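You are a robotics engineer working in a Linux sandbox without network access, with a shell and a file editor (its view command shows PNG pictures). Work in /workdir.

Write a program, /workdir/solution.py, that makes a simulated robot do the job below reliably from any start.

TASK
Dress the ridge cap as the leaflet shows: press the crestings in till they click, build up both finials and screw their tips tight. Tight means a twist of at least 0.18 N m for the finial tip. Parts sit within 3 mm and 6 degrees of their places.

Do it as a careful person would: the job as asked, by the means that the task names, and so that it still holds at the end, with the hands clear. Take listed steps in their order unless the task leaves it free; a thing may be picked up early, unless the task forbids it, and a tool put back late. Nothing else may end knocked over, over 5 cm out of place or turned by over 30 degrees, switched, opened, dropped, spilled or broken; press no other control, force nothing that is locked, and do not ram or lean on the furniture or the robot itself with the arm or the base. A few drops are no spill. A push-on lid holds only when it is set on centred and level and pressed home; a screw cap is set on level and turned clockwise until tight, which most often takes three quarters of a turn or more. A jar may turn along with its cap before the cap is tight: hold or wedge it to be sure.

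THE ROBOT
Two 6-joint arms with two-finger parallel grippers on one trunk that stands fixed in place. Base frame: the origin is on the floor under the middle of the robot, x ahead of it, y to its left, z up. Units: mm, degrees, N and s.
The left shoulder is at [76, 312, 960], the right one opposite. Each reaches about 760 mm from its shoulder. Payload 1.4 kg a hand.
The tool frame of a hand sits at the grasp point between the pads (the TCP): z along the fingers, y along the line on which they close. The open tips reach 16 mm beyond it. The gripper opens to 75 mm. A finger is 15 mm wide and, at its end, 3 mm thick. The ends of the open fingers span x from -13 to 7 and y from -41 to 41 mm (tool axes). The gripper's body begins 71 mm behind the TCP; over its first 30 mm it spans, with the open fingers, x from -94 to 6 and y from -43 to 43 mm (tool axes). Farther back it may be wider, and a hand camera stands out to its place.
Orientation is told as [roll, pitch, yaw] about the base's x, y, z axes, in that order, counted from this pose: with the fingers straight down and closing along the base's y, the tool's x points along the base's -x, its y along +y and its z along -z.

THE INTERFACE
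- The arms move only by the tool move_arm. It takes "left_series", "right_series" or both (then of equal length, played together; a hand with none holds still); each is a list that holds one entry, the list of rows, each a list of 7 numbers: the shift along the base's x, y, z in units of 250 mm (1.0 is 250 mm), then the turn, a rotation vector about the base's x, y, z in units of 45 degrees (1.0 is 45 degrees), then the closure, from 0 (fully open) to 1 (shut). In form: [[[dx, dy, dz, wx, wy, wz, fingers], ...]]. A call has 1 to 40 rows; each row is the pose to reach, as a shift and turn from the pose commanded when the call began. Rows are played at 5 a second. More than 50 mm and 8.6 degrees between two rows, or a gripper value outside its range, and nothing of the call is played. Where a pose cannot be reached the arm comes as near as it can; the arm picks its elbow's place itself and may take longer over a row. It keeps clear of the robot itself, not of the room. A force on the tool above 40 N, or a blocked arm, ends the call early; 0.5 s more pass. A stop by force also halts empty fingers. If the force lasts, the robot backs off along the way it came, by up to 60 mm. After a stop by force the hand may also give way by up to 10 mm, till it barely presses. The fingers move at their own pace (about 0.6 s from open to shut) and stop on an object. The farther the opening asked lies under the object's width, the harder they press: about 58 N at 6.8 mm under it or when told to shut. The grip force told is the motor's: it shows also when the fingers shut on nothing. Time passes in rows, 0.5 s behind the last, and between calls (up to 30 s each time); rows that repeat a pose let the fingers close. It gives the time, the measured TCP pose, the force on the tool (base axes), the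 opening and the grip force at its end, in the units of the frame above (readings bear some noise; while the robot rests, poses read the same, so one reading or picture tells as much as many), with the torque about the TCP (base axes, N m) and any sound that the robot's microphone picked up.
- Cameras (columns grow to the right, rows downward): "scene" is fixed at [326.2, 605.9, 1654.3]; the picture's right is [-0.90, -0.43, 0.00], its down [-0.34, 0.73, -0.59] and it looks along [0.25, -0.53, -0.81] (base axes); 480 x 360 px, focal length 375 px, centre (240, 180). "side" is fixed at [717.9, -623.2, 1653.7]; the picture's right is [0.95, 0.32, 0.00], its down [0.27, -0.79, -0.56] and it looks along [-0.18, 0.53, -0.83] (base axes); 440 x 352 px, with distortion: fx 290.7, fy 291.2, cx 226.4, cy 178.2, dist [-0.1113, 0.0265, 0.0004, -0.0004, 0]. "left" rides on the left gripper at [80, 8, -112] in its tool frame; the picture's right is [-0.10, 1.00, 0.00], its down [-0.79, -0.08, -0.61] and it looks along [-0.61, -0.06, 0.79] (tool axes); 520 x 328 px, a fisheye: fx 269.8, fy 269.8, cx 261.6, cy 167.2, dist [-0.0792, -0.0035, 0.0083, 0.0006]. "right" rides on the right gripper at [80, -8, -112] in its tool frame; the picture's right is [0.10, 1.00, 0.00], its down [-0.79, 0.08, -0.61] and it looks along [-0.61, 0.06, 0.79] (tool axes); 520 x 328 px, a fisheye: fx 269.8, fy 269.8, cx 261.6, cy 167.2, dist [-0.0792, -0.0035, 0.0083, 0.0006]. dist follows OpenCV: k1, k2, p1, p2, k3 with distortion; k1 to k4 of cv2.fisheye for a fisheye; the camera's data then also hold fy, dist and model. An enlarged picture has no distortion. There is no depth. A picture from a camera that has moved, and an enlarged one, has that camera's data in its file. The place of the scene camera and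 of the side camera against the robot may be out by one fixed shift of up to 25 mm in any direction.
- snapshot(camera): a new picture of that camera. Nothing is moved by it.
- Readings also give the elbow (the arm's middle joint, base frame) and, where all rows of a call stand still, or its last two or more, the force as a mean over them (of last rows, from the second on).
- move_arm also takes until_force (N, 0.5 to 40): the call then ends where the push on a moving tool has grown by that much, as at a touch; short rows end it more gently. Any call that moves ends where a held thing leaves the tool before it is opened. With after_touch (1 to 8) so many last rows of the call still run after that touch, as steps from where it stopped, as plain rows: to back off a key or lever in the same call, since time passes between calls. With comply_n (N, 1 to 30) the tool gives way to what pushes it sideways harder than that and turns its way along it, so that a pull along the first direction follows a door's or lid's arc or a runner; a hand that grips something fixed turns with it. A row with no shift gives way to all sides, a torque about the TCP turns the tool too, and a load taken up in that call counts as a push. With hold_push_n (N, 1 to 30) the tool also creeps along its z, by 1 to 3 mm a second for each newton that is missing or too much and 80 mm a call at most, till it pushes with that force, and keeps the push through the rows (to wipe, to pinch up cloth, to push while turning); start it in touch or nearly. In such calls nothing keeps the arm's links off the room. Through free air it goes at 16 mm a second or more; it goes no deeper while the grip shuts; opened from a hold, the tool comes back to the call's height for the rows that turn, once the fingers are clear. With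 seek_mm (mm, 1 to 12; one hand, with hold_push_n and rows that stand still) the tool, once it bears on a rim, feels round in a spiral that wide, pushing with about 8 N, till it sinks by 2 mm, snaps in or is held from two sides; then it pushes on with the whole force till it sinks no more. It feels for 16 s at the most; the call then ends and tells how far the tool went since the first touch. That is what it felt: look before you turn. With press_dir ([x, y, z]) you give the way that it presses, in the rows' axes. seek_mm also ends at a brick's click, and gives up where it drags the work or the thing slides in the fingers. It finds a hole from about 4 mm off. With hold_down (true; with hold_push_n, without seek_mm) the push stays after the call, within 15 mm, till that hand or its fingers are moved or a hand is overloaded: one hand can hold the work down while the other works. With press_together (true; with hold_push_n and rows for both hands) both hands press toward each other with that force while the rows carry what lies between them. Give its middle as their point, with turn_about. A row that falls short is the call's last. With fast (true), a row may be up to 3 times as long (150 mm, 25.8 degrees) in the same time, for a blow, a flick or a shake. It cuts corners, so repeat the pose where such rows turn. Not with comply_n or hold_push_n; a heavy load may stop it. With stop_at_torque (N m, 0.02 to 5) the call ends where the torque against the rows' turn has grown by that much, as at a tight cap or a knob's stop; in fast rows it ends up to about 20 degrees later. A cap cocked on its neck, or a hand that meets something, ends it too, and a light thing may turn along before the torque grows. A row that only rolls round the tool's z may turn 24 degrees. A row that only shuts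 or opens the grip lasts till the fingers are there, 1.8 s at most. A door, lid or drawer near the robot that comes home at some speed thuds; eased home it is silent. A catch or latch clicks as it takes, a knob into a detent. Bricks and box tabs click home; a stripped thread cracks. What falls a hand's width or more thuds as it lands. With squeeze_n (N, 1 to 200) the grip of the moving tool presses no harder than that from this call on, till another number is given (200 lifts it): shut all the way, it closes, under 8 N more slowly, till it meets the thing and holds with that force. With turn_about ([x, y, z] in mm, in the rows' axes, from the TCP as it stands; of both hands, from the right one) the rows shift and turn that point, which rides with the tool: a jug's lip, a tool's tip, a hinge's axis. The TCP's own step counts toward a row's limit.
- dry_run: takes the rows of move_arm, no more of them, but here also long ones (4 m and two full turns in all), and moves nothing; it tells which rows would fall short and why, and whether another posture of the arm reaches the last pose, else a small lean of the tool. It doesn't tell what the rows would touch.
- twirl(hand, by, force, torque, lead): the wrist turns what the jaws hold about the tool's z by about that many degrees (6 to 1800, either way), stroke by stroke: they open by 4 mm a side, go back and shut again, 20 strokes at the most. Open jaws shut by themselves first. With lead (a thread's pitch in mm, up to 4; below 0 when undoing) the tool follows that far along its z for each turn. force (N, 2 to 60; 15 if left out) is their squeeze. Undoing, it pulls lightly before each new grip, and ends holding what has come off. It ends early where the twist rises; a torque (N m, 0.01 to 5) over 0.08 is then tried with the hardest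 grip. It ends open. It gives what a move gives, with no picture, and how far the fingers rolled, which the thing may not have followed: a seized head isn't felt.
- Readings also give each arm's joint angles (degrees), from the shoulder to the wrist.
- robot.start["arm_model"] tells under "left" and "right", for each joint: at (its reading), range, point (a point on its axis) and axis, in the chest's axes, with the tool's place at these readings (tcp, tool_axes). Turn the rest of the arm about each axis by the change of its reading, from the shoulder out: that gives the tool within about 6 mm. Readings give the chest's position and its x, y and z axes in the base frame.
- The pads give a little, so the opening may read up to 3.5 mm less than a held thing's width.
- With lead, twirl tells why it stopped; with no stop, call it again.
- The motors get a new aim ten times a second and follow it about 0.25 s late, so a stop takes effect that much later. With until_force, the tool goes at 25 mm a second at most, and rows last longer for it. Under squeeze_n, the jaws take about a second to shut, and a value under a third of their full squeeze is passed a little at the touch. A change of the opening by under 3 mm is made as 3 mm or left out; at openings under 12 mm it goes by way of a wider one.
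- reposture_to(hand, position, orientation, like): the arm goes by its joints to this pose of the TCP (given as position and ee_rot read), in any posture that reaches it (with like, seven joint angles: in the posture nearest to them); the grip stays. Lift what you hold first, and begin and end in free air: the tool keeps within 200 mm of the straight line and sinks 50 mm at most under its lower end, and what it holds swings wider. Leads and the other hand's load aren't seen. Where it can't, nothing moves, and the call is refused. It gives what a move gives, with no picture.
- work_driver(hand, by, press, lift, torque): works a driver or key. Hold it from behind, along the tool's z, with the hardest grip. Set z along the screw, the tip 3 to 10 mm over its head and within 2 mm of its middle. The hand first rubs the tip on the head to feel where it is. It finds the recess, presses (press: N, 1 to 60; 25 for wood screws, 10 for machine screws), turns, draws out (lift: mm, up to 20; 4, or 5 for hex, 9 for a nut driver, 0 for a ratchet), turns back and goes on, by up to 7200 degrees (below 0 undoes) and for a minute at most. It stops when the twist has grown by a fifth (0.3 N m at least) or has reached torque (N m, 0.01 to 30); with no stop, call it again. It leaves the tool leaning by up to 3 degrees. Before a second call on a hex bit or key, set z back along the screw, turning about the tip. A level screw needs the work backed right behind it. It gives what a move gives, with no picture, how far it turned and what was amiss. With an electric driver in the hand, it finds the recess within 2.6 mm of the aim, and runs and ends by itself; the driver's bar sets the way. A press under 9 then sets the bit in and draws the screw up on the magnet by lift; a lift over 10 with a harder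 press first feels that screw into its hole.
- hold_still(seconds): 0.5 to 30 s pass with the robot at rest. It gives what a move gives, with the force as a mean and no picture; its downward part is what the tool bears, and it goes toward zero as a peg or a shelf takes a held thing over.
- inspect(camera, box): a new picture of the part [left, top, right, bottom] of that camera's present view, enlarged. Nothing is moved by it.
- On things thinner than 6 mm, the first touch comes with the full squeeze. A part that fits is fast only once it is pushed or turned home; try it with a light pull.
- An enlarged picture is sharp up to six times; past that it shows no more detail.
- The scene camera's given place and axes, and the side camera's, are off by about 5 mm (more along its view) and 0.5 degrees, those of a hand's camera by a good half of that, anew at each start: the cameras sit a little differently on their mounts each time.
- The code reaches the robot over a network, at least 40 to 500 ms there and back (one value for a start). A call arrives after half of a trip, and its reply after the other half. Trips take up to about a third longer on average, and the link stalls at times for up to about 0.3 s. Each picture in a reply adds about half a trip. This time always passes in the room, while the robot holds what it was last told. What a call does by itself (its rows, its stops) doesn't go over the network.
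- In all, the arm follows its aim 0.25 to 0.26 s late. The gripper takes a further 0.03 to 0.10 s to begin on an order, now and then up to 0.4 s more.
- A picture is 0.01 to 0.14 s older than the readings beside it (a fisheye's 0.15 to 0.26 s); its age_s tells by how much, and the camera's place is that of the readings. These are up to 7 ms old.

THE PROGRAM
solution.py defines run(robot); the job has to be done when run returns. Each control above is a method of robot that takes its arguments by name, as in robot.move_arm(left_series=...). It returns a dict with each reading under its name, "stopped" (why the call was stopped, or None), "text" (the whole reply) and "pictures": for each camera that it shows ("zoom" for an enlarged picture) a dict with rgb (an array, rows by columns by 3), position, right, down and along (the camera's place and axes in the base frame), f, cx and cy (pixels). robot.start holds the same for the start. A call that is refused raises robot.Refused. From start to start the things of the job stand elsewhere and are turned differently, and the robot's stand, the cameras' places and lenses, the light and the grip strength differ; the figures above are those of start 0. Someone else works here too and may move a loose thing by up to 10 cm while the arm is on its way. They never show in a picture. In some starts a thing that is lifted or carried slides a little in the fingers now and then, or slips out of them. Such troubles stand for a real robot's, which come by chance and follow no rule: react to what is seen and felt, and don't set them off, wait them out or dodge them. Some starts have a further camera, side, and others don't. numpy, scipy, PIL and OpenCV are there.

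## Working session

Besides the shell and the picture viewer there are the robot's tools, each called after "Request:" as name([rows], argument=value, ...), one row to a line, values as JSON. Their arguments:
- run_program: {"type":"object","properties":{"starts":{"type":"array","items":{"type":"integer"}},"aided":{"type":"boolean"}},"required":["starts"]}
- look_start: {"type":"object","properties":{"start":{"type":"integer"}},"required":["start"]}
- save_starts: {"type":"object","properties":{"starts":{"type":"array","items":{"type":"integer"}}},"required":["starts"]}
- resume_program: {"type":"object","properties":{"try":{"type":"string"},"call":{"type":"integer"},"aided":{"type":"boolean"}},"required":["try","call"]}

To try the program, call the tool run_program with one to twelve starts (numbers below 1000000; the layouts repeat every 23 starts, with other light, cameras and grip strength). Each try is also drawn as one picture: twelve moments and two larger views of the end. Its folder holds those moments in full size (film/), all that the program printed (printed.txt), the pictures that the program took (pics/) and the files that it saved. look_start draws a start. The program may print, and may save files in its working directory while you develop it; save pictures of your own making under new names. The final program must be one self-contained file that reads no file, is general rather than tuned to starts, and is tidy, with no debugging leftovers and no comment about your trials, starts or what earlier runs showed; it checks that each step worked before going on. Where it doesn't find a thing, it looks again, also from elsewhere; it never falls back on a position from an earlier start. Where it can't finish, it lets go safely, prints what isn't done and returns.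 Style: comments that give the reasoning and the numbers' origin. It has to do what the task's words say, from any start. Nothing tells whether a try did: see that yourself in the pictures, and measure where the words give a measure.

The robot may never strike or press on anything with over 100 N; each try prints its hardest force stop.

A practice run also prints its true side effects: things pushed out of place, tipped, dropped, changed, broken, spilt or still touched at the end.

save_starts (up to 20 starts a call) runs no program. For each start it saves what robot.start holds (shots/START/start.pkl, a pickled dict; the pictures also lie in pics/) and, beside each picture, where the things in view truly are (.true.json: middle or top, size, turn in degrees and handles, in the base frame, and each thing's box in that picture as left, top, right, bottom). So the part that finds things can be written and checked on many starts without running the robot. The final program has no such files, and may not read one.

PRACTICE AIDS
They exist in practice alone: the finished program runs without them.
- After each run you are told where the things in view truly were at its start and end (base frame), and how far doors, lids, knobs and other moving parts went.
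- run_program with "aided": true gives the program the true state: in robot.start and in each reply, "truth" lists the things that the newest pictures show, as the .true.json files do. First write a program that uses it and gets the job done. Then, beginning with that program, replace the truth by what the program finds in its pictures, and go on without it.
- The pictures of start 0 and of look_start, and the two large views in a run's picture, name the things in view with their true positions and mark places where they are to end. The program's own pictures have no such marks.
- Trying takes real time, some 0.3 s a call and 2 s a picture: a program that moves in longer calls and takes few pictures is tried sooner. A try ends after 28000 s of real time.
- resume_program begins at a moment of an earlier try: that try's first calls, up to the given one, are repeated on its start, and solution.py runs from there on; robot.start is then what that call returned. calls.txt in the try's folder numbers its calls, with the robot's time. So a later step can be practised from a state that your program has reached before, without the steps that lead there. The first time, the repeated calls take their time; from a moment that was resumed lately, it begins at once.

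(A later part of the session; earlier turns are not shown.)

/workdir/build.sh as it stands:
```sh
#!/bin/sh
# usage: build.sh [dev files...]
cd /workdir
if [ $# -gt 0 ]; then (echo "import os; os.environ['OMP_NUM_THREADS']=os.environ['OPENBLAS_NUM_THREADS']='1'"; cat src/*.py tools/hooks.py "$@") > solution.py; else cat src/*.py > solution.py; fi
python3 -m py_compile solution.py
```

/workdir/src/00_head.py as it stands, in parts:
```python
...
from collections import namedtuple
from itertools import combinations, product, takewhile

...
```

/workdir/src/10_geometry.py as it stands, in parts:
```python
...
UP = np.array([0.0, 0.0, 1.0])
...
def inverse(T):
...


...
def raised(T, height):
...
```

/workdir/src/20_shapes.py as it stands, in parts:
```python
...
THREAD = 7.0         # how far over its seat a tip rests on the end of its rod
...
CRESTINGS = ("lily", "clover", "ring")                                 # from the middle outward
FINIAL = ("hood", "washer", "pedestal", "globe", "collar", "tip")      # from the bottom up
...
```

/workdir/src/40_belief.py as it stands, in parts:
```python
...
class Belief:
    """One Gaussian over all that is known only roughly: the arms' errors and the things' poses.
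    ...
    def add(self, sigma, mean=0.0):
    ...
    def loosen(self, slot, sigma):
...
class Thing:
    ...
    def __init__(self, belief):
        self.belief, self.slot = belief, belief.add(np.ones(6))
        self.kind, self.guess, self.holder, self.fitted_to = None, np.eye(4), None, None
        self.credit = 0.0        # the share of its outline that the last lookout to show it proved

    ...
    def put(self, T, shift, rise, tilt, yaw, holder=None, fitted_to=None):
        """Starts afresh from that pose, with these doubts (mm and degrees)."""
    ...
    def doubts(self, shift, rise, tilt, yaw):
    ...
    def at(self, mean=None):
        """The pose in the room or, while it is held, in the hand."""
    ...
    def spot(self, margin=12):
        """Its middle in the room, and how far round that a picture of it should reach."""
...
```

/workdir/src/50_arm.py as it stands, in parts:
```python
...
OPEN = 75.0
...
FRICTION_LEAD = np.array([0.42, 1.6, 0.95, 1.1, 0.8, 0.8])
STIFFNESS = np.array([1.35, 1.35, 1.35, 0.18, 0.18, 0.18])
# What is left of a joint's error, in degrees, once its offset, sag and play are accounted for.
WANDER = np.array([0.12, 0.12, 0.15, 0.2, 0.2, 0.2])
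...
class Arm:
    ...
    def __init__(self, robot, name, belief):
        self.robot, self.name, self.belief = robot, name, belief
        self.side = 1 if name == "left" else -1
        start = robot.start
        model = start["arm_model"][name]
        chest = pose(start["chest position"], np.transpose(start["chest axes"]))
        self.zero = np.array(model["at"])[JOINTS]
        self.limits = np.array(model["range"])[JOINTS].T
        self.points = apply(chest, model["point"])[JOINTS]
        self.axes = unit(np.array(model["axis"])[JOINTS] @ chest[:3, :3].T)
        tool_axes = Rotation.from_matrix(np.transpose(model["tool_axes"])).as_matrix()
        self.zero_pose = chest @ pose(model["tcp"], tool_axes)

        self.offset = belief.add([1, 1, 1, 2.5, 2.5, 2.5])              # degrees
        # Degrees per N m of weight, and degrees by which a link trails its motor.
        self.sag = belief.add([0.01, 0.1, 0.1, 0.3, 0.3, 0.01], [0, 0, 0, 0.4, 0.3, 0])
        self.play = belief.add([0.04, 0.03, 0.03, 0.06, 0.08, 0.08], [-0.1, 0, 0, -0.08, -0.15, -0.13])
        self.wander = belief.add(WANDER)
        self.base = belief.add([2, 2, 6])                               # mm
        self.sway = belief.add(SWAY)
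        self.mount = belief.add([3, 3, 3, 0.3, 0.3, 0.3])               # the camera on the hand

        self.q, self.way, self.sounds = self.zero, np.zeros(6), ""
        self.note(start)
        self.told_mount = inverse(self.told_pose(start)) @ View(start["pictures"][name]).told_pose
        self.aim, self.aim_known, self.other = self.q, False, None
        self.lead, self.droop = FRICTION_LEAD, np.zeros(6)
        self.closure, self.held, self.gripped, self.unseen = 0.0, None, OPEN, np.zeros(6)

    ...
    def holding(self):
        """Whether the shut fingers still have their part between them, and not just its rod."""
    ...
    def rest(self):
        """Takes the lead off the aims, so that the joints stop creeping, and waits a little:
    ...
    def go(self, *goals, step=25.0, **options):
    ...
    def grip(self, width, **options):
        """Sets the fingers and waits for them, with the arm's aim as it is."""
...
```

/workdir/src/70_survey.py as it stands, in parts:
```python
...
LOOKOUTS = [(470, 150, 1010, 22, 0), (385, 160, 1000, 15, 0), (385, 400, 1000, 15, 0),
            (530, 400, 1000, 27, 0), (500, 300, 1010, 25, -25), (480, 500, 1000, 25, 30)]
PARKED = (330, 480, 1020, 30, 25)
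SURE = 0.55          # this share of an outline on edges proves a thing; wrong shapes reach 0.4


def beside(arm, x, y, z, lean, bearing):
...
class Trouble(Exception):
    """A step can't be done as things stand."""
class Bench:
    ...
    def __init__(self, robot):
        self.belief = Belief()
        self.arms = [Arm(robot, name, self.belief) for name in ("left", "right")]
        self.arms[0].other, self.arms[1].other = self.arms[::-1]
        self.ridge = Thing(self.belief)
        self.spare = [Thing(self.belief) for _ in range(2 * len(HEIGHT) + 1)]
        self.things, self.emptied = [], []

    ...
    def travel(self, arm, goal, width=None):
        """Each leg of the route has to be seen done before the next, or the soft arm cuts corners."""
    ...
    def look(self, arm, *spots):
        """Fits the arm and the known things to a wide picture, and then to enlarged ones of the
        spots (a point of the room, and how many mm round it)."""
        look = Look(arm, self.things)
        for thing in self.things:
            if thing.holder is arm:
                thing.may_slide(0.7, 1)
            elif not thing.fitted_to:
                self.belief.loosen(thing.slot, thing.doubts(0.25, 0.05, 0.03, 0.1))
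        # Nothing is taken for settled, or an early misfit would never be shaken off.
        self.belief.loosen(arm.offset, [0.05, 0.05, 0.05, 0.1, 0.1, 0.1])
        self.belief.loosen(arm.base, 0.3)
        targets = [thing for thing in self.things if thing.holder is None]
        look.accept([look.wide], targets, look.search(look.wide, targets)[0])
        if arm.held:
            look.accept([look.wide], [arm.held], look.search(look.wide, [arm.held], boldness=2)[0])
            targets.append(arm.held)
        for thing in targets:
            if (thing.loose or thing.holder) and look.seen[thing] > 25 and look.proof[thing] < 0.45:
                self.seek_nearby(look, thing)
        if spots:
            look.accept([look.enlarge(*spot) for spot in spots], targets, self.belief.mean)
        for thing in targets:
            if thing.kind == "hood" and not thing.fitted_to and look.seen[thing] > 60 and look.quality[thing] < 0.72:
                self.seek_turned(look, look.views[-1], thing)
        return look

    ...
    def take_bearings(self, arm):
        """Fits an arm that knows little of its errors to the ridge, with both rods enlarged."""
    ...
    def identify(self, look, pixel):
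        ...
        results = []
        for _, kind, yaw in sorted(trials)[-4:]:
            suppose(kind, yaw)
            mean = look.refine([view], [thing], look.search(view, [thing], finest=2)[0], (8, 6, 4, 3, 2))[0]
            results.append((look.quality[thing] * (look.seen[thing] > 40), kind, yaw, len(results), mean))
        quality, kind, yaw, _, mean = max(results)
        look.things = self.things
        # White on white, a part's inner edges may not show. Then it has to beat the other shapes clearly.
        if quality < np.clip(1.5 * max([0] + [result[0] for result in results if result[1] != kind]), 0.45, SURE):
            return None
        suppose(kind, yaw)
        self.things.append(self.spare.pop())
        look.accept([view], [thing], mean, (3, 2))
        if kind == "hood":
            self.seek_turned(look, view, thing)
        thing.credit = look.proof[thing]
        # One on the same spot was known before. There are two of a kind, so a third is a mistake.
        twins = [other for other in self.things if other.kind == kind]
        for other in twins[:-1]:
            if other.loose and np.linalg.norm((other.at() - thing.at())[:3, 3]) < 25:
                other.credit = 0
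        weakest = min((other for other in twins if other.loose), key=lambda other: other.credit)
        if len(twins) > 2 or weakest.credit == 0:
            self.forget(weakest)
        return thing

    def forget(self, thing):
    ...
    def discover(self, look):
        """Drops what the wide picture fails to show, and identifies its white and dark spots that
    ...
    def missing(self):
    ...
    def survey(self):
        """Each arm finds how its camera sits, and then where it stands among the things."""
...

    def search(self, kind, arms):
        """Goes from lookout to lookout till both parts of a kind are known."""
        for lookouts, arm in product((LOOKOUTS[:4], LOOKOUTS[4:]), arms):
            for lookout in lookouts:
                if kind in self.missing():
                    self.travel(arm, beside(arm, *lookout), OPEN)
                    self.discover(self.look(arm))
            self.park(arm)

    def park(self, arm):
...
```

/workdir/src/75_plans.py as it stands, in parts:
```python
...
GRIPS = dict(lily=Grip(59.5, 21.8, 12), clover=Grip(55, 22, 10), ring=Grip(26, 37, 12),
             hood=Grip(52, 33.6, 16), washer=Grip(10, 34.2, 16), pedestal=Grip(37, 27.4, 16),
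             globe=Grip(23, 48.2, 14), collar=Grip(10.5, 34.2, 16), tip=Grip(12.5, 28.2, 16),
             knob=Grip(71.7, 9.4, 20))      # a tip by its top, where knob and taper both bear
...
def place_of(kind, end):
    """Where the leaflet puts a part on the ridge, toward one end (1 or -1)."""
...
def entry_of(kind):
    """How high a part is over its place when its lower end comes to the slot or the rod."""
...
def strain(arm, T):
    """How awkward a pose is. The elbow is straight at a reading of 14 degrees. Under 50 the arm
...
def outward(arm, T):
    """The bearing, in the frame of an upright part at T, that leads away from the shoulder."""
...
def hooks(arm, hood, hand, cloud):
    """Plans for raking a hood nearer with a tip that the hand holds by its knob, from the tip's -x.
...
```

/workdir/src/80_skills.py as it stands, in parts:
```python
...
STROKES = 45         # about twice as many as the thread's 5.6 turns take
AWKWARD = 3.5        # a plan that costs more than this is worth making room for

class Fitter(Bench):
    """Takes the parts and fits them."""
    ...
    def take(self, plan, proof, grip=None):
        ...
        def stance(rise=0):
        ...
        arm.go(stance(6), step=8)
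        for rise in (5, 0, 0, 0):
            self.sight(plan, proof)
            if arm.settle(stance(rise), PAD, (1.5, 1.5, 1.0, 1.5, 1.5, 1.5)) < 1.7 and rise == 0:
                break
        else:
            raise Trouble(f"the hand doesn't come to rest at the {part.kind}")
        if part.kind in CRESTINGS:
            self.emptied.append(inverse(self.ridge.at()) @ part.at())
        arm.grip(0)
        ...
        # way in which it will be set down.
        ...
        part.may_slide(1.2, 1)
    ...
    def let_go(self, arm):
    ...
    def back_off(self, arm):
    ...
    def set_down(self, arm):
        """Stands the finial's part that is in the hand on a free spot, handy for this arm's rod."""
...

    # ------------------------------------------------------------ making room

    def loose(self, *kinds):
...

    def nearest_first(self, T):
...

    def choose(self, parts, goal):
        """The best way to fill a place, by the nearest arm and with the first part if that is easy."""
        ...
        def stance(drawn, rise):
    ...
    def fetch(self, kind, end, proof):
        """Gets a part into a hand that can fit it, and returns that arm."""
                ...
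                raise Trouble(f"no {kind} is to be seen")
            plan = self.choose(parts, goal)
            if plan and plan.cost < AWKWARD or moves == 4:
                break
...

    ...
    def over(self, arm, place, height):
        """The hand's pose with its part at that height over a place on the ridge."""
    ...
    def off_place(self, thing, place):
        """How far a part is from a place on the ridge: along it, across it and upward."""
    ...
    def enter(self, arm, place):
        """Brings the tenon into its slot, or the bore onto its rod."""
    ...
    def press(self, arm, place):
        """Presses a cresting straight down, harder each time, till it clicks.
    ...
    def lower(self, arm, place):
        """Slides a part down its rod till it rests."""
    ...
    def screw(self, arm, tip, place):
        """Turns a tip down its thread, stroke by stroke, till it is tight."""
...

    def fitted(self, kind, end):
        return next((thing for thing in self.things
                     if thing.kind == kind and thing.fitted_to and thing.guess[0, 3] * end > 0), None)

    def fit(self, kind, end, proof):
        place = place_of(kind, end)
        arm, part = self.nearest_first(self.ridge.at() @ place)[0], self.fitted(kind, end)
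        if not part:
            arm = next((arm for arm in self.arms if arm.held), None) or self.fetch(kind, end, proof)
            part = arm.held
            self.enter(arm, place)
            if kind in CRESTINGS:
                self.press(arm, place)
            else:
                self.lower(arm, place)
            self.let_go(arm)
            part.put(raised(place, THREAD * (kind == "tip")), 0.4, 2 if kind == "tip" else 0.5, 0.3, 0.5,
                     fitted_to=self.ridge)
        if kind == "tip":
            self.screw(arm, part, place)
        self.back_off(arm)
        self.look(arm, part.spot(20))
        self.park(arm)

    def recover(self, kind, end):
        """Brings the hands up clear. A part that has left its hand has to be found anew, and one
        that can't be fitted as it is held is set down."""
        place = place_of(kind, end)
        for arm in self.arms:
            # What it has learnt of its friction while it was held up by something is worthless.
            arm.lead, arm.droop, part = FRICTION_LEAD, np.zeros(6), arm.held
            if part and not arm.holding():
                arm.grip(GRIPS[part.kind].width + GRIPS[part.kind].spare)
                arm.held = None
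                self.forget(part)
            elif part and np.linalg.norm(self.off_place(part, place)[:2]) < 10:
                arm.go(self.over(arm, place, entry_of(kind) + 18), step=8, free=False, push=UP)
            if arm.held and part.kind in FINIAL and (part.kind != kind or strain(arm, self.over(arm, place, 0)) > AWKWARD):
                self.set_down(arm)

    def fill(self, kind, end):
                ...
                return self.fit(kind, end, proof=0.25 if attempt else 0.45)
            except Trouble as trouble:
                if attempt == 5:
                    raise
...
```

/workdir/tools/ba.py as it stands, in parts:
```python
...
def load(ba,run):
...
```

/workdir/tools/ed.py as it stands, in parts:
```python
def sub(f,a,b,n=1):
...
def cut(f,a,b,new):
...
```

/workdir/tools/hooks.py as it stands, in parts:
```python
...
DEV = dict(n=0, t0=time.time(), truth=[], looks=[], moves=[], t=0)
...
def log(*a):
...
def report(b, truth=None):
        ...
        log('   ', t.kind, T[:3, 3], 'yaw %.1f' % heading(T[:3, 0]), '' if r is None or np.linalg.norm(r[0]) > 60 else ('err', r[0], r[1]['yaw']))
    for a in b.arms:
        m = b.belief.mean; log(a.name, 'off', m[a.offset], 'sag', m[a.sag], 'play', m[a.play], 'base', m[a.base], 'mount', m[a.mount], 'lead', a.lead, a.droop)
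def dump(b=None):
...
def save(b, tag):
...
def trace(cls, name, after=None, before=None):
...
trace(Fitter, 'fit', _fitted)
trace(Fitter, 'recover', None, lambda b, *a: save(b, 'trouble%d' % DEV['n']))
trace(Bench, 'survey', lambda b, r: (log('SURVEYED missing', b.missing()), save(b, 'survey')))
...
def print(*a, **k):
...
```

```bash
cd /workdir; cat > /tmp/e1.py <<'EOF'
from ed import *
sub('src/00_head.py', 'from itertools', 'from contextlib import suppress\nfrom itertools')
# arm
sub('src/50_arm.py', '''# What is left of a joint's error''', '''# How far a joint's reading may be off, in degrees: the hand is said to lie 2 to 6 degrees off.
OFFSET = np.array([1, 1, 1, 2.5, 2.5, 2.5])
# What is left of a joint's error''')
sub('src/50_arm.py', '''belief.add([1, 1, 1, 2.5, 2.5, 2.5])              # degrees''', 'belief.add(OFFSET)')
# survey
sub('src/70_survey.py', '''        self.belief = Belief()
''', '''        self.belief, self.mishaps = Belief(), (Trouble, robot.Refused)
''')
sub('src/70_survey.py', '''weakest = min((other for other in twins if other.loose), key=lambda other: other.credit)''',
    '''weakest = min((other for other in twins if not other.holder), key=lambda other: other.credit)''')
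sub('src/70_survey.py', '''    def search(self, kind, arms):''', '''    def reorient(self):
        """Takes the arms' errors and the ridge's place for unknown again, in case a misfit has crept in."""
        self.belief.loosen(self.ridge.slot, self.ridge.doubts(10, 0.1, 0.05, 3))
        for arm in self.arms:
            self.belief.loosen(arm.offset, OFFSET / 2)
            for lookout in LOOKOUTS:
                self.travel(arm, beside(arm, *lookout))
                if self.take_bearings(arm):
                    break
            self.look(arm)
            self.park(arm)

    def search(self, kind, arms):''')
sub('src/40_belief.py', "the share of its outline that the last lookout to show it proved", "the share of its outline that was last proved; 1 once it is fitted")
# skills
f='src/80_skills.py'
sub(f, "self.emptied.append(inverse(self.ridge.at()) @ part.at())", "self.emptied.append(inverse(self.ridge.at()) @ stance() @ inverse(plan.put))")
sub(f, '''    # ------------------------------------------------------------ making room
''', '''    def put_back(self, arm):
        """Returns the cresting that is in the hand to its rack."""
        part, slot = arm.held, self.emptied[-1]
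        self.enter(arm, slot)
        arm.go(self.over(arm, slot, 0), step=4, free=False, push=-UP)
        self.let_go(arm)
        part.put(self.ridge.at() @ slot, 1, 1, 1, 1)
        self.back_off(arm)

    # ------------------------------------------------------------ making room
''')
sub(f, '''            plan = self.choose(parts, goal)
''', '''            # A cresting that has slipped into its slot has to be taken again, to be pressed home.
            parts = [part for part in parts if np.linalg.norm((part.at() - goal)[:3, 3]) < 10] or parts
            plan = self.choose(parts, goal)
''')
cut(f, '    def fitted(self, kind, end):', None, '''    def fitted(self, kind, end):
        return next((thing for thing in self.things
                     if thing.kind == kind and thing.fitted_to and thing.guess[0, 3] * end > 0), None)

    def seat(self, part, place):
        """Takes a part for sitting in its place. A tip first rests on the end of its rod."""
        tip = part.kind == "tip"
        part.put(raised(place, THREAD * tip), 0.4, 2 if tip else 0.5, 0.3, 0.5, fitted_to=self.ridge)

    def confirm(self, arm, part):
        """Makes sure that a part shows in its place. White on white its outline may be faint; then
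        it is viewed from the lookouts too, and must at least not turn up on the table."""
        part.credit = self.look(arm, part.spot(20)).proof[part]
        for lookout in LOOKOUTS:
            if part.fitted_to and part.credit < LIKELY:
                self.travel(arm, beside(arm, *lookout), OPEN)
                look = self.look(arm, part.spot(20))
                part.credit = max(part.credit, look.proof[part])
                self.discover(look)
        if part.fitted_to and part.credit < FAINT:
            self.forget(part)
        if not part.fitted_to:
            raise Trouble("a part isn't in its place")
        part.credit = 1.0

    def fit(self, kind, end, proof):
        place = place_of(kind, end)
        arm, part = self.nearest_first(self.ridge.at() @ place)[0], self.fitted(kind, end)
        if not part:
            arm = next((arm for arm in self.arms if arm.held), None) or self.fetch(kind, end, proof)
            part = arm.held
            self.enter(arm, place)
            if kind in CRESTINGS:
                self.press(arm, place)
            else:
                self.lower(arm, place)
            self.let_go(arm)
            self.seat(part, place)
        if kind == "tip":
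            self.screw(arm, part, place)
        self.back_off(arm)
        self.confirm(arm, part)
        self.park(arm)

    # ------------------------------------------------------------ when things go wrong

    def recover(self, arm, kind, end, attempt):
        """Brings a hand up clear. A part that has left it has to be found anew, unless it was over
        its place, and one that can't be fitted as it is held is set down."""
        place, part = place_of(kind, end), arm.held
        # What it has learnt of its friction while it was held up by something is worthless.
        arm.lead, arm.droop = FRICTION_LEAD, np.zeros(6)
        if not part:
            return
        at_place = (np.abs(self.off_place(part, place)) < (10, 10, entry_of(kind) + 25)).all()
        if not arm.holding():
            self.let_go(arm)
            if not at_place:
                self.forget(part)
            elif kind in FINIAL:
                self.seat(part, place)
            else:
                part.put(self.ridge.at() @ place, 1, 2, 1, 1)
                self.back_off(arm)
            return
        if at_place:
            arm.go(self.over(arm, place, entry_of(kind) + 18), step=8, free=False, push=UP)
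            if attempt > 1:
                self.reorient()
        if part.kind in FINIAL and (part.kind != kind or strain(arm, self.over(arm, place, 0)) > AWKWARD):
            self.set_down(arm)

    def fill(self, kind, end):
        """Fills one place on the ridge, trying again where a step fails."""
        for attempt in range(ATTEMPTS):
            try:
                for arm in self.arms if attempt else ():
                    self.recover(arm, kind, end, attempt)
                # A part that is found again where it seemed to be gone is just hard to make out.
                return self.fit(kind, end, proof=FAINT if attempt else LIKELY)
            except self.mishaps as mishap:
                if attempt == ATTEMPTS - 1:
                    raise
                print(f"Trying again: {mishap}.")

    def withdraw(self):
        """Empties the hands as gently as it can, and takes them clear."""
        for arm in self.arms:
            with suppress(*self.mishaps):
                if arm.held:
                    (self.put_back if arm.held.kind in CRESTINGS else self.set_down)(arm)
            with suppress(*self.mishaps):
                if arm.held:
                    self.let_go(arm)
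                    self.back_off(arm)
                self.park(arm)
''')
sub(f, "AWKWARD = 3.5 ", "ATTEMPTS = 6         # at each place\nAWKWARD = 3.5 ")
sub('src/70_survey.py', '''SURE = 0.55          # this share of an outline on edges proves a thing; wrong shapes reach 0.4
''', '''# The shares of its outline on edges by which a thing counts as found, as still there, and as not
# gone. Wrong shapes reach 0.4 among white things, and 0.15 on the bare mat.
SURE, LIKELY, FAINT = 0.55, 0.45, 0.25
''')
sub('src/70_survey.py', "look.proof[thing] < 0.45:", "look.proof[thing] < LIKELY:")
sub('src/70_survey.py', "!= kind]), 0.45, SURE)", "!= kind]), LIKELY, SURE)")
sub('src/90_job.py', '''    except Trouble as trouble:
        print(f"Stopped: {trouble}. Not fitted''', '''    except fitter.mishaps as mishap:
        fitter.withdraw()
        print(f"Stopped: {mishap}. Not fitted''')
sub('tools/hooks.py', "trace(Fitter, 'recover', None, lambda b, *a: save(b, 'trouble%d' % DEV['n']))", "trace(Fitter, 'recover', None, lambda b, arm, *a: arm.name == 'left' and save(b, 'trouble%d' % DEV['n']))\ntrace(Bench, 'reorient', lambda b, r: log('REORIENTED', b.ridge.at()[:3, 3]), lambda b: log('REORIENT', b.ridge.at()[:3, 3]))\ntrace(Fitter, 'confirm', None, None)")
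sub('tools/hooks.py', "        for a in b.arms:\n            if a.name == h", "        if h == 'ridge': t.credit = 1.0\n        for a in b.arms:\n            if a.name == h")
EOF
PYTHONPATH=tools python3 /tmp/e1.py && ./build.sh tools/x1.py && echo ok; grep -n CHECKPOINT runs/043_start29/log.txt | cut -c1-60 | tr '\n' ' '
```

```text
ok
60:[60 138s] CHECKPOINT survey 60 95:[111 208s] CHECKPOINT lily1 111 134:[164 295s] CHECKPOINT lily-1 164 168:[210 357s] CHECKPOINT clover1 210 207:[263 431s] CHECKPOINT clover-1 263 242:[314 497s] CHECKPOINT ring1 314 285:[375 578s] CHECKPOINT ring-1 375 347:[465 735s] CHECKPOINT hood1 465 397:[535 846s] CHECKPOINT hood-1 535 426:[576 917s] CHECKPOINT washer1 576 464:[638 1027s] CHECKPOINT trouble638 638 497:[686 1103s] CHECKPOINT washer-1 686 530:[729 1174s] CHECKPOINT pedestal1 729 564:[776 1243s] CHECKPOINT pedestal-1 776 601:[829 1324s] CHECKPOINT globe1 829 608:[834 1337s] CHECKPOINT trouble834 834 645:[887 1414s] CHECKPOINT globe-1 887 678:[934 1482s] CHECKPOINT collar1 934 711:[985 1544s] CHECKPOINT collar-1 985 797:[1166 2348s] CHECKPOINT tip1 1166 875:[1369 3185s] CHECKPOINT tip-1 1369 
```

```bash
cd /workdir; cat > tools/x3.py <<'EOF'

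def once(cls, name, fn, times=1):
    f = getattr(cls, name); left = [times]
    def g(*a, **k):
        left[0] -= 1
        if not left[0]: setattr(cls, name, f)
        return fn(f, *a, **k)
    setattr(cls, name, g)
def drop(arm):
    arm.rest(); arm.grip(GRIPS[arm.held.kind].width + 10); arm.gripped = 1000; log('DROPPED', arm.held.kind)
def _run(robot):
    global LIKELY
    b = Fitter(robot); b.survey()
    once(Fitter, 'enter', lambda f, b, arm, place: (f(b, arm, place), drop(arm)))
    b.fill('lily', 1)
    def noclick(f, b, arm, place): raise Trouble('fake no click')
    once(Fitter, 'press', noclick, 2)
    b.fill('lily', -1)
    once(Fitter, 'enter', lambda f, b, arm, place: (f(b, arm, place), drop(arm)))
    b.fill('hood', 1)
    once(Fitter, 'line_up', lambda f, b, arm, *a: (f(b, arm, *a), drop(arm)))
    b.fill('washer', 1)
    def faint(f, b, arm, part):
        global LIKELY
        LIKELY = 0.97
        try: f(b, arm, part)
        finally: LIKELY = 0.45
    once(Fitter, 'confirm', faint)
    b.fill('pedestal', 1)
    arm = b.fetch('globe', 1, 0.45); part = arm.held; b.set_down(arm); b.seat(part, place_of('globe', 1)); log('FALSE SEAT')
    b.travel(arm, raised(b.ridge.at() @ place_of('globe', 1) @ holding('globe', 50, outward(arm, b.ridge.at() @ place_of('globe', 1))), 130))
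    b.fill('globe', 1)
    arm = b.fetch('clover', 1, 0.45); b.enter(arm, place_of('clover', 1)); b.withdraw(); log('WITHDRAWN', b.missing())
    arm = b.fetch('collar', 1, 0.45); b.enter(arm, place_of('collar', 1)); b.withdraw(); log('WITHDRAWN', b.missing())
EOF
./build.sh tools/x3.py && echo ok
```

```text
ok
```

Request:
run_program(starts=[25,5,9], aided=true)

```text
start 25: the program ran to its end; ended at 872 s after 677 calls; force stops 0; side effects: none; picture: runs/045_start25/film.png
truly, at the start (base frame, mm): end hood middle [765.0, 297.0, 767.0], turned 54.0 degrees; weather washer middle [451.0, 246.0, 744.0], turned 113.0 degrees; finial pedestal middle [561.0, 126.0, 758.0], turned 119.0 degrees; finial globe middle [551.0, 353.0, 762.0], turned 84.0 degrees; finial collar middle [547.0, 289.0, 746.0], turned 82.0 degrees; end hood middle [749.0, -373.0, 767.0], turned -84.0 degrees; weather washer middle [611.0, -492.0, 744.0], turned -118.0 degrees; finial pedestal middle [504.0, -464.0, 758.0], turned -99.0 degrees; finial globe middle [552.0, -339.0, 762.0], turned -103.0 degrees; finial collar middle [459.0, -333.0, 746.0], turned -73.0 degrees; lily cresting middle [477.0, 85.0, 793.0], turned -87.0 degrees; clover cresting middle [480.0, 13.0, 783.0], turned -87.0 degrees; ring cresting middle [473.0, 157.0, 774.0], turned -87.0 degrees; finial tip middle [486.0, 364.0, 779.0], turned -66.0 degrees; lily cresting middle [494.0, -249.0, 793.0], turned -101.0 degrees; clover cresting middle [522.0, -108.0, 783.0], turned -101.0 degrees
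truly, at the end (base frame, mm): end hood middle [670.0, 143.0, 775.0], turned 90.0 degrees; weather washer middle [670.0, 127.0, 806.0], turned 113.0 degrees; finial pedestal middle [669.0, 127.0, 828.0], turned 107.0 degrees; finial globe middle [676.0, 258.0, 762.0], turned 85.0 degrees; finial collar middle [547.0, 289.0, 746.0], turned 82.0 degrees; end hood middle [749.0, -373.0, 767.0], turned -84.0 degrees; weather washer middle [611.0, -492.0, 744.0], turned -118.0 degrees; finial pedestal middle [504.0, -464.0, 758.0], turned -99.0 degrees; finial globe middle [552.0, -339.0, 762.0], turned -103.0 degrees; finial collar middle [459.0, -333.0, 746.0], turned -73.0 degrees; lily cresting middle [670.0, -26.0, 825.0], turned -90.0 degrees; clover cresting middle [479.0, 12.0, 783.0], turned -87.0 degrees; ring cresting middle [472.0, 156.0, 774.0], turned -87.0 degrees; finial tip middle [549.0, 21.0, 779.0], turned -102.0 degrees; lily cresting middle [670.0, -76.0, 825.0], turned -90.0 degrees; clover cresting middle [522.0, -108.0, 783.0], turned -101.0 degrees
Trying again: the lily isn't where it was.
Trying again: the lily isn't in the hand.
Trying again: fake no click.
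Trying again: fake no click.
Trying again: the hood isn't where it was.
Trying again: the hood isn't in the hand.
Trying again: the washer isn't in the hand.

start 5: the program ran to its end; ended at 1164 s after 756 calls; force stops 0; side effects: none; picture: runs/045_start5/film.png
truly, at the start (base frame, mm): end hood middle [683.0, 263.0, 767.0], turned 93.0 degrees; weather washer middle [479.0, 234.0, 744.0], turned 87.0 degrees; finial pedestal middle [559.0, 288.0, 758.0], turned 71.0 degrees; finial globe middle [584.0, 368.0, 762.0], turned 89.0 degrees; finial collar middle [449.0, 294.0, 746.0], turned 90.0 degrees; end hood middle [695.0, -418.0, 767.0], turned -95.0 degrees; weather washer middle [453.0, -474.0, 744.0], turned -98.0 degrees; finial pedestal middle [503.0, -408.0, 758.0], turned -110.0 degrees; finial globe middle [553.0, -320.0, 762.0], turned -89.0 degrees; finial collar middle [445.0, -329.0, 746.0], turned -96.0 degrees; lily cresting middle [515.0, 79.0, 793.0], turned -109.0 degrees; clover cresting middle [492.0, 10.0, 783.0], turned -109.0 degrees; ring cresting middle [539.0, 147.0, 774.0], turned -109.0 degrees; finial tip middle [437.0, 400.0, 779.0], turned -92.0 degrees; lily cresting middle [457.0, -245.0, 793.0], turned -92.0 degrees; clover cresting middle [461.0, -101.0, 783.0], turned -92.0 degrees
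truly, at the end (base frame, mm): end hood middle [670.0, 142.0, 775.0], turned 90.0 degrees; weather washer middle [668.0, 127.0, 806.0], turned 116.0 degrees; finial pedestal middle [670.0, 127.0, 828.0], turned 50.0 degrees; finial globe middle [670.0, 127.0, 868.0], turned 60.0 degrees; finial collar middle [666.0, 248.0, 746.0], turned 85.0 degrees; end hood middle [695.0, -418.0, 767.0], turned -95.0 degrees; weather washer middle [453.0, -474.0, 744.0], turned -98.0 degrees; finial pedestal middle [503.0, -408.0, 758.0], turned -110.0 degrees; finial globe middle [553.0, -320.0, 762.0], turned -89.0 degrees; finial collar middle [445.0, -329.0, 746.0], turned -96.0 degrees; lily cresting middle [670.0, -26.0, 825.0], turned -89.0 degrees; clover cresting middle [491.0, 11.0, 783.0], turned -110.0 degrees; ring cresting middle [538.0, 146.0, 774.0], turned -109.0 degrees; finial tip middle [437.0, 400.0, 779.0], turned -92.0 degrees; lily cresting middle [670.0, -76.0, 825.0], turned -90.0 degrees; clover cresting middle [461.0, -101.0, 783.0], turned -92.0 degrees
Trying again: the lily isn't in the hand.
Trying again: fake no click.
Trying again: fake no click.
Trying again: the hood isn't in the hand.
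Trying again: the washer isn't in the hand.
Trying again: a part isn't in its place.

start 9: the program ran to its end; ended at 910 s after 720 calls; force stops 0; side effects: none; picture: runs/045_start9/film.png
truly, at the start (base frame, mm): end hood middle [718.0, 359.0, 767.0], turned 87.0 degrees; weather washer middle [468.0, 210.0, 744.0], turned 58.0 degrees; finial pedestal middle [551.0, 127.0, 758.0], turned 101.0 degrees; finial globe middle [570.0, 368.0, 762.0], turned 111.0 degrees; finial collar middle [527.0, 241.0, 746.0], turned 83.0 degrees; end hood middle [799.0, -425.0, 767.0], turned -110.0 degrees; weather washer middle [618.0, -515.0, 744.0], turned -121.0 degrees; finial pedestal middle [459.0, -445.0, 758.0], turned -93.0 degrees; finial globe middle [558.0, -332.0, 762.0], turned -123.0 degrees; finial collar middle [585.0, -400.0, 746.0], turned -86.0 degrees; lily cresting middle [474.0, 64.0, 793.0], turned -94.0 degrees; clover cresting middle [470.0, -8.0, 783.0], turned -94.0 degrees; ring cresting middle [479.0, 136.0, 774.0], turned -94.0 degrees; finial tip middle [458.0, 376.0, 779.0], turned -88.0 degrees; lily cresting middle [471.0, -228.0, 793.0], turned -115.0 degrees; clover cresting middle [533.0, -98.0, 783.0], turned -115.0 degrees
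truly, at the end (base frame, mm): end hood middle [670.0, 143.0, 775.0], turned 91.0 degrees; weather washer middle [669.0, 128.0, 806.0], turned 22.0 degrees; finial pedestal middle [670.0, 128.0, 828.0], turned 92.0 degrees; finial globe middle [669.0, 128.0, 868.0], turned 71.0 degrees; finial collar middle [661.0, 251.0, 746.0], turned 88.0 degrees; end hood middle [799.0, -425.0, 767.0], turned -110.0 degrees; weather washer middle [618.0, -515.0, 744.0], turned -121.0 degrees; finial pedestal middle [459.0, -445.0, 758.0], turned -93.0 degrees; finial globe middle [558.0, -332.0, 762.0], turned -123.0 degrees; finial collar middle [585.0, -400.0, 746.0], turned -86.0 degrees; lily cresting middle [670.0, -26.0, 825.0], turned -89.0 degrees; clover cresting middle [466.0, -8.0, 783.0], turned -95.0 degrees; ring cresting middle [478.0, 134.0, 774.0], turned -94.0 degrees; finial tip middle [458.0, 376.0, 779.0], turned -88.0 degrees; lily cresting middle [670.0, -76.0, 825.0], turned -90.0 degrees; clover cresting middle [533.0, -98.0, 783.0], turned -115.0 degrees
Trying again: the lily isn't in the hand.
Trying again: fake no click.
Trying again: fake no click.
Trying again: the hood isn't in the hand.
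Trying again: the washer isn't in the hand.
Trying again: a part isn't in its place.
```

```bash
cd /workdir; W=130 ./E 045 "TROUBLE|Error|thud|DROPPED|FALSE|FITTED|REORIENT|WITHDR" 30 | cut -c1-125 | head -64; tail -12 runs/045_start25/log.txt | cut -c1-200
```

```text
== runs/045_start25
[69 99s] TROUBLE Trying again: the lily isn't where it was.
[114 158s] DROPPED lily
[115 159s] TROUBLE Trying again: the lily isn't in the hand.
[177 230s] FITTED lily 1 [-0.05 0. 0.22 0.03 0. 0.02] proof 0.48 [670, -26, 825] yaw -90 tilt 0 z [778, 873] err [ 5.41 -10.1
[219 277s] TROUBLE Trying again: fake no click.
[242 301s] TROUBLE Trying again: fake no click.
[243 303s] REORIENT [675.03 -60.68 739.99]
[263 340s] REORIENTED [674.82 -60.51 739.99]
[298 384s] FITTED lily -1 [-0.09 -0.04 0.22 0.07 -0.03 -0. ] proof 0.59 [669, -76, 825] yaw -90 tilt 0 z [778, 873] err [ 5.2
[338 425s] TROUBLE Trying again: the hood isn't where it was.
[490 650s] EXTRA {'heard': 'thud'}
[490 650s] DROPPED hood
[491 652s] TROUBLE Trying again: the hood isn't in the hand.
[499 661s] FITTED hood 1 [ 0.09 -0.05 0.3 -0.04 -0. 0.11] proof 0.46 [670, 143, 775] yaw 90 tilt 0 z [748, 802] err [ 8.51 -1
[535 713s] EXTRA {'heard': 'thud'}
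[535 713s] DROPPED washer
[536 714s] TROUBLE Trying again: the washer isn't in the hand.
[550 730s] FITTED washer 1 [-0.21 -0.34 0.46 0.18 -0.01 0. ] proof 0.89 [670, 127, 806] yaw 113 tilt 0 z [802, 810] err [ 9.1
[635 842s] FITTED pedestal 1 [-0.43 0.12 0.25 -0.03 0.1 0. ] proof 0.00 [669, 127, 828] yaw 107 tilt 0 z [810, 846] err [ 9.1
[670 890s] FALSE SEAT
== runs/045_start5
[113 174s] DROPPED lily
[114 175s] TROUBLE Trying again: the lily isn't in the hand.
[170 251s] FITTED lily 1 [-0.08 -0.03 0.38 0.01 -0.03 0.05] proof 0.57 [670, -26, 825] yaw -90 tilt 0 z [778, 873] err [-5.84
[225 323s] TROUBLE Trying again: fake no click.
[256 362s] TROUBLE Trying again: fake no click.
[257 364s] REORIENT [665. -47.96 739.99]
[277 409s] REORIENTED [663.76 -47.92 740.07]
[326 476s] FITTED lily -1 [-0.03 -0.14 0.58 0.06 -0.03 -0. ] proof 0.56 [669, -76, 825] yaw -90 tilt 0 z [778, 873] err [-4.4
[351 522s] TROUBLE Trying again: the hood isn't in the hand.
[421 644s] FITTED hood 1 [ 0.33 -0.03 0.39 0.11 -0.06 -0.32] proof 0.61 [669, 142, 775] yaw 90 tilt 0 z [748, 802] err [-8.49
[453 696s] EXTRA {'heard': 'thud'}
[453 696s] DROPPED washer
[454 697s] TROUBLE Trying again: the washer isn't in the hand.
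[468 713s] FITTED washer 1 [ 0.24 -0.08 -0.08 0.08 0.05 0. ] proof 0.87 [669, 127, 806] yaw 116 tilt 0 z [802, 810] err [-8.4
[552 833s] FITTED pedestal 1 [-0.05 -0.53 0.57 -0.02 -0.02 0. ] proof 0.00 [670, 127, 828] yaw 50 tilt 0 z [810, 846] err [-8
[587 884s] FALSE SEAT
[600 899s] TROUBLE Trying again: a part isn't in its place.
[648 972s] FITTED globe 1 [-0.23 -0.21 0.46 0.08 -0.06 0. ] proof 0.73 [670, 127, 868] yaw 60 tilt 0 z [846, 890] err [-8.97 
[703 1052s] WITHDRAWN []
[756 1131s] WITHDRAWN []
== runs/045_start9
[96 133s] DROPPED lily
[97 135s] TROUBLE Trying again: the lily isn't in the hand.
[145 194s] FITTED lily 1 [-0.04 -0.04 0.41 0.02 0.04 0.06] proof 0.65 [670, -26, 825] yaw -89 tilt 0 z [778, 873] err [-4.87 
[215 274s] TROUBLE Trying again: fake no click.
[235 296s] TROUBLE Trying again: fake no click.
[236 298s] REORIENT [665.18 -53.37 740.11]
[255 334s] REORIENTED [664.06 -53.89 740.16]
[281 368s] FITTED lily -1 [-0.04 -0.09 0.3 0.05 0.02 0.05] proof 0.58 [669, -76, 825] yaw -90 tilt 0 z [778, 873] err [-4.73 
[345 443s] DROPPED hood
[346 445s] TROUBLE Trying again: the hood isn't in the hand.
[354 454s] FITTED hood 1 [ 0.39 -0.29 0.2 -0.09 0.03 -0.04] proof 0.66 [670, 143, 775] yaw 91 tilt 0 z [748, 802] err [-7.66 
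[395 511s] EXTRA {'heard': 'thud'}
[395 511s] DROPPED washer
[396 512s] TROUBLE Trying again: the washer isn't in the hand.
[404 521s] FITTED washer 1 [ 0.11 -0.06 0.01 0.01 -0. 0. ] proof 0.97 [670, 128, 806] yaw 22 tilt 0 z [802, 810] err [-7.31 -
[499 653s] FITTED pedestal 1 [ 0.02 -0.5 0.36 0.04 0.02 0. ] proof 0.00 [671, 127, 828] yaw 92 tilt 0 z [810, 846] err [-6.24
[531 699s] FALSE SEAT
[544 714s] TROUBLE Trying again: a part isn't in its place.
[610 807s] FITTED globe 1 [ 0.45 -0.2 0.16 0.11 0.08 0. ] proof 0.77 [670, 128, 868] yaw 71 tilt 0 z [846, 890] err [-5.88 -2
[669 885s] WITHDRAWN []
[720 958s] WITHDRAWN []
[670 890s] FALSE SEAT
[677 896s] Traceback (most recent call last):
  File "solution.py", line 2148, in run
    try: pickle.dump(dict(robot.start), open('start.pkl', 'wb')); _run(Proxy(robot))
                                                                  ~~~~^^^^^^^^^^^^^^
  File "solution.py", line 2182, in _run
    b.travel(arm, raised(b.ridge.at() @ place_of('globe', 1) @ holding('globe', 50, outward(arm, b.ridge.at() @ place_of('globe', 1))), 130))
    ~~~~~~~~^^^^^^^^^^^^^^^^^^^^^^^^^^^^^^^^^^^^^^^^^^^^^^^^^^^^^^^^^^^^^^^^^^^^^^^^^^^^^^^^^^^^^^^^^^^^^^^^^^^^^^^^^^^^^^^^^^^^^^^^^^^^^^^^^
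  File "solution.py", line 1110, in travel
    raise Trouble(f"the {arm.name} arm is held up")
<run_path>.Trouble: the left arm is held up
```

```bash
cd /workdir; ./F 045_start5 326 425 190 | head -32; sed -n '345,353p' runs/045_start5/calls.txt
```

```text
[326 476s] FITTED lily -1 [-0.03 -0.14 0.58 0.06 -0.03 -0. ] proof 0.56 TRUE [669, -76, 825] yaw -90 tilt 0 z [778, 873] err [-4.44 3.28 -2.07]
[326 486s] PLAN hood left 1.57 lean 57.5 [672.95 250.87 740.23] bearing 25
[331 497s] sight hood 0.85
[335 501s] sight hood 0.84
[339 504s] settle [ 1.6 -2.8 -2. 0.01 -0.42 -0.26] -> [ 1.27 0.09 -0.43 0.82 -0.3 0.4 ] tries 4 J3 81
[342 507s] sight hood 0.84
[345 510s] settle [ 1.3 0. -4.66 0.74 -0.51 0.38] -> [ 0. -0.57 -0.39 -0.02 0.07 0.2 ] tries 3 J3 81
[350 519s] TAKEN hood w 30.8 in-hand off [-0.16 0.52 -0.3 ] [ 0.44 -0.07 -0.45] TRUE [679, 265, 800] yaw 93 tilt 1 z [772, 828] err [-10.04 2.95 -0.48]
[351 522s] EXTRA {'stopped in row 6 (left hand)': 'the held thing left the tool'}
[351 522s] TROUBLE Trying again: the hood isn't in the hand.
[359 531s] ident ('hood', array([672., 247., 740.]), '0.45') [651. 247. 765.]
[360 534s] ident None [ 462. -250. 765.]
[362 544s] PLAN hood left 1.26 lean 60 [671.63 246.5 739.9 ] bearing 17
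[367 555s] sight hood 0.71
[371 559s] sight hood 0.86
[372 560s] settle [-0.23 -1.86 -2.02 -0.22 -0.1 -0.09] -> [ 0.97 -0.13 -0.77 0.37 -0.4 0.21] tries 1 J3 87
[375 564s] sight hood 0.89
[379 567s] settle [ 1.1 -0.33 -5.38 0.23 -0.55 0.14] -> [ 1.45 -0.04 0.67 0.34 -0.56 0.26] tries 4 J3 87
[384 575s] TAKEN hood w 30.8 in-hand off [ 0.52 -1.47 0.77] [-0.57 -0.3 -0.02] TRUE [678, 260, 796] yaw 85 tilt 2 z [767, 825] err [-10.9 2.79 0.18]
[397 601s] settle [ 1.46 -0.18 10.51 -0.56 -1.03 0.11] -> [-0.33 0.03 2.11 -0.18 -0.16 0.02] tries 3 J3 53
[404 611s] settle [-0.58 -0.04 3.9 -0.2 -0.35 0.11] -> [ 0.4 -0. 0.35 0.07 -0.07 0.12] tries 4 J3 53
[407 616s] LINED hood off [ 0.52 -0.94 176.17] [ 0.01 -0.05 -0.08] F [1.3, -0.5, -0.6] w 30.8 J3 53 TRUE [670, 142, 948] yaw 90 tilt 1 z [921, 976] err [-8.58 3.16 2.34]
[408 619s] ENTER hood off [ -0.97 0.6 162.63] [-0.03 -0.09 0.02] F [4.5, -2.5, -0.5] w 30.8 J3 56 TRUE [669, 143, 933] yaw 90 tilt 0 z [906, 961] err [-9.1 0.64 3.8 ]
[412 629s] LINED hood off [ 0.35 0.47 48.42] [ 0.28 -0.22 -0.29] F [0.5, -0.3, -1] w 30.8 J3 71 TRUE [669, 142, 823] yaw 90 tilt 0 z [795, 850] err [-8.99 2.97 -0.4 ]
[413 632s] LOWER hood off [-0.21 1.54 -0.07] [ 0.52 -0.06 -0.15] F [0.4, -0.4, 0] w 30.8 J3 73 TRUE [669, 142, 776] yaw 90 tilt 0 z [748, 803] err [-9.88 2.48 -1.94]
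[421 644s] FITTED hood 1 [ 0.33 -0.03 0.39 0.11 -0.06 -0.32] proof 0.61 TRUE [669, 142, 775] yaw 90 tilt 0 z [748, 802] err [-8.49 3.13 -0.4 ]
[421 651s] PLAN washer left 2.14 lean 47.5 [468.64 234.97 739.91] bearing -10
345 506.9 s move_arm
346 508.4 s move_arm
347 510.8 s move_arm
348 512.1 s move_arm
349 512.6 s snapshot
350 513.4 s inspect
351 516.2 s move_arm
352 517.3 s reposture_to
353 518.7 s move_arm
```

```bash
cd /workdir; grep -H "INHAND\|left the tool" runs/03[5-9]*/log.txt runs/04*/log.txt | grep -v "q 0\.[0-3]" | sed 's/runs\///; s/\/log.txt//; s/  */ /g; s/TRUE//' | awk '{print substr($0,1,140)}' | python3 -c "
import sys,re,numpy as np
for l in sys.stdin:
    m=re.findall(r'\[([-0-9. ]+)\]',l)
    if 'left the tool' in l: print(l.strip()[:100]); continue
    try: a=np.array(m[0].split(),float); b=np.array(m[1].split(),float)
    except: continue
    if np.linalg.norm(a)>3 or np.linalg.norm(b)>6: print(l.strip())
" | head -50; python3 - <<'EOF'
import pickle,numpy as np
np.set_printoptions(precision=1,suppress=True)
M=pickle.load(open('/workdir/runs/045_start5/moves.pkl','rb'))
for m in M:
    if 346<=m['n']<=353: print(m['n'],m['by'],m['t'],m['tool'][:3,3],m['w'],len(m['aims']))
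EOF
```

```text
041_start5:[431 680s] EXTRA {'stopped in row 7 (left hand)': 'the held thing left the tool; the comm
042_start6:[415 560s] EXTRA {'stopped in row 7 (left hand)': 'the held thing left the tool; the comm
042_start7:[603 831s] INHAND hood [4.3 5.34 0.2 ] [ 3.5 -2.15 -1.21] q 0.65 w 30.8  [672.0, 144.0, 963.0] yaw 62.0 tilt 5 z [932.0, 995.0] e
043_start25:[261 450s] INHAND lily [ -0.95 -10.96 1.62] [-9.22 0.9 0.41] q 0.63 w 20.2  [667.0, -30.0, 861.0] yaw -91.0 tilt 9 z [813.0, 910
043_start29:[405 634s] INHAND hood [ 4.12 -3.84 -0.75] [-2.7 -3.65 1.4 ] q 0.78 w 32.1  [736.0, 317.0, 782.0] yaw 60.0 tilt 4 z [751.0, 814.
043_start32:[429 624s] INHAND tip [2.38 0.92 1.76] [ 0.63 -0.85 -0.02] q 0.82 w 11.2
043_start7:[669 994s] EXTRA {'stopped in row 7 (left hand)': 'the held thing left the tool; the comm
045_start5:[351 522s] EXTRA {'stopped in row 6 (left hand)': 'the held thing left the tool; the comm
346 grip 508.4 [666.9 248.3 797.9] 30.8 2
347 follow 510.8 [665.5 249.8 834. ] 30.8 7
348 rest 512.1 [664.2 249.9 831.2] 30.8 2
351 follow 516.2 [665.7 250.1 949.2] 0.0 8
353 rest 518.7 [665.3 250.7 947.4] 0.0 2
```

```bash
cd /workdir; python3 - <<'EOF'
import pickle,numpy as np
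np.set_printoptions(precision=0,suppress=True)
for run,n in (('041_start5',431),('042_start6',415),('043_start7',669),('045_start5',351)):
    M=pickle.load(open('/workdir/runs/%s/moves.pkl'%run,'rb'))
    print(run)
    for m in M:
        if n-6<=m['n']<=n: print('  ',m['n'],m['by'],m['held'],m['t'],m['tool'][:3,3],m['w'],len(m['aims']))
EOF
grep -c "TAKEN" runs/03[5-9]*/log.txt runs/04*/log.txt | awk -F: '$2>0{printf "%s:%s ", substr($1,6,length($1)-13), $2}'; echo; grep -h -A3 "left the tool" runs/041_start5/log.txt runs/042_start6/log.txt runs/043_start7/log.txt | grep -i "MOVED\|EXTRA" | cut -c1-220
```

```text
041_start5
   425 follow None 625.1 [672. 248. 798.] 50.2 2
   426 grip None 626.7 [672. 247. 799.] 33.1 2
   427 follow hood 629.1 [669. 248. 833.] 33.1 7
   428 rest hood 630.5 [668. 248. 830.] 33.1 2
   431 follow hood 634.8 [669. 248. 964.] 0.0 9
042_start6
   411 follow None 504.1 [618. 507. 800.] 49.8 2
   412 follow None 505.2 [617. 507. 797.] 49.8 2
   413 follow None 506.2 [618. 507. 799.] 49.8 2
   414 grip None 507.5 [619. 507. 799.] 30.8 2
   415 follow hood 509.5 [621. 507. 846.] 0.0 7
043_start7
   665 follow None 787.5 [622. 277. 766.] 61.9 2
   666 follow None 788.5 [622. 276. 768.] 61.9 2
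   667 follow None 789.5 [624. 277. 769.] 61.9 2
   668 grip None 790.8 [624. 276. 769.] 43.8 2
   669 follow globe 792.8 [628. 277. 816.] 0.0 7
045_start5
   345 follow None 506.9 [667. 249. 798.] 50.2 2
   346 grip None 508.4 [667. 248. 798.] 30.8 2
   347 follow hood 510.8 [665. 250. 834.] 30.8 7
   348 rest hood 512.1 [664. 250. 831.] 30.8 2
   351 follow hood 516.2 [666. 250. 949.] 0.0 8
035_start3:18 035_start4:7 040_start4:2 040_start9:1 041_start5:19 041_start9:19 042_start10:18 042_start11:18 042_start28:18 042_start6:20 042_start7:7 042_start8:19 043_start23:18 043_start24:18 043_start25:1 043_start26:18 043_start27:21 043_start29:20 043_start30:18 043_start31:19 043_start32:19 043_start33:18 043_start34:18 043_start7:18 045_start25:8 045_start5:11 045_start9:10 
[431 680s] EXTRA {'stopped in row 7 (left hand)': 'the held thing left the tool; the commanded pose is now the measured one'}
[415 560s] EXTRA {'stopped in row 7 (left hand)': 'the held thing left the tool; the commanded pose is now the measured one'}
[669 994s] EXTRA {'stopped in row 7 (left hand)': 'the held thing left the tool; the commanded pose is now the measured one'}
```

```bash
cd /workdir; ./build.sh tools/x1.py && echo ok
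```

```text
ok
```

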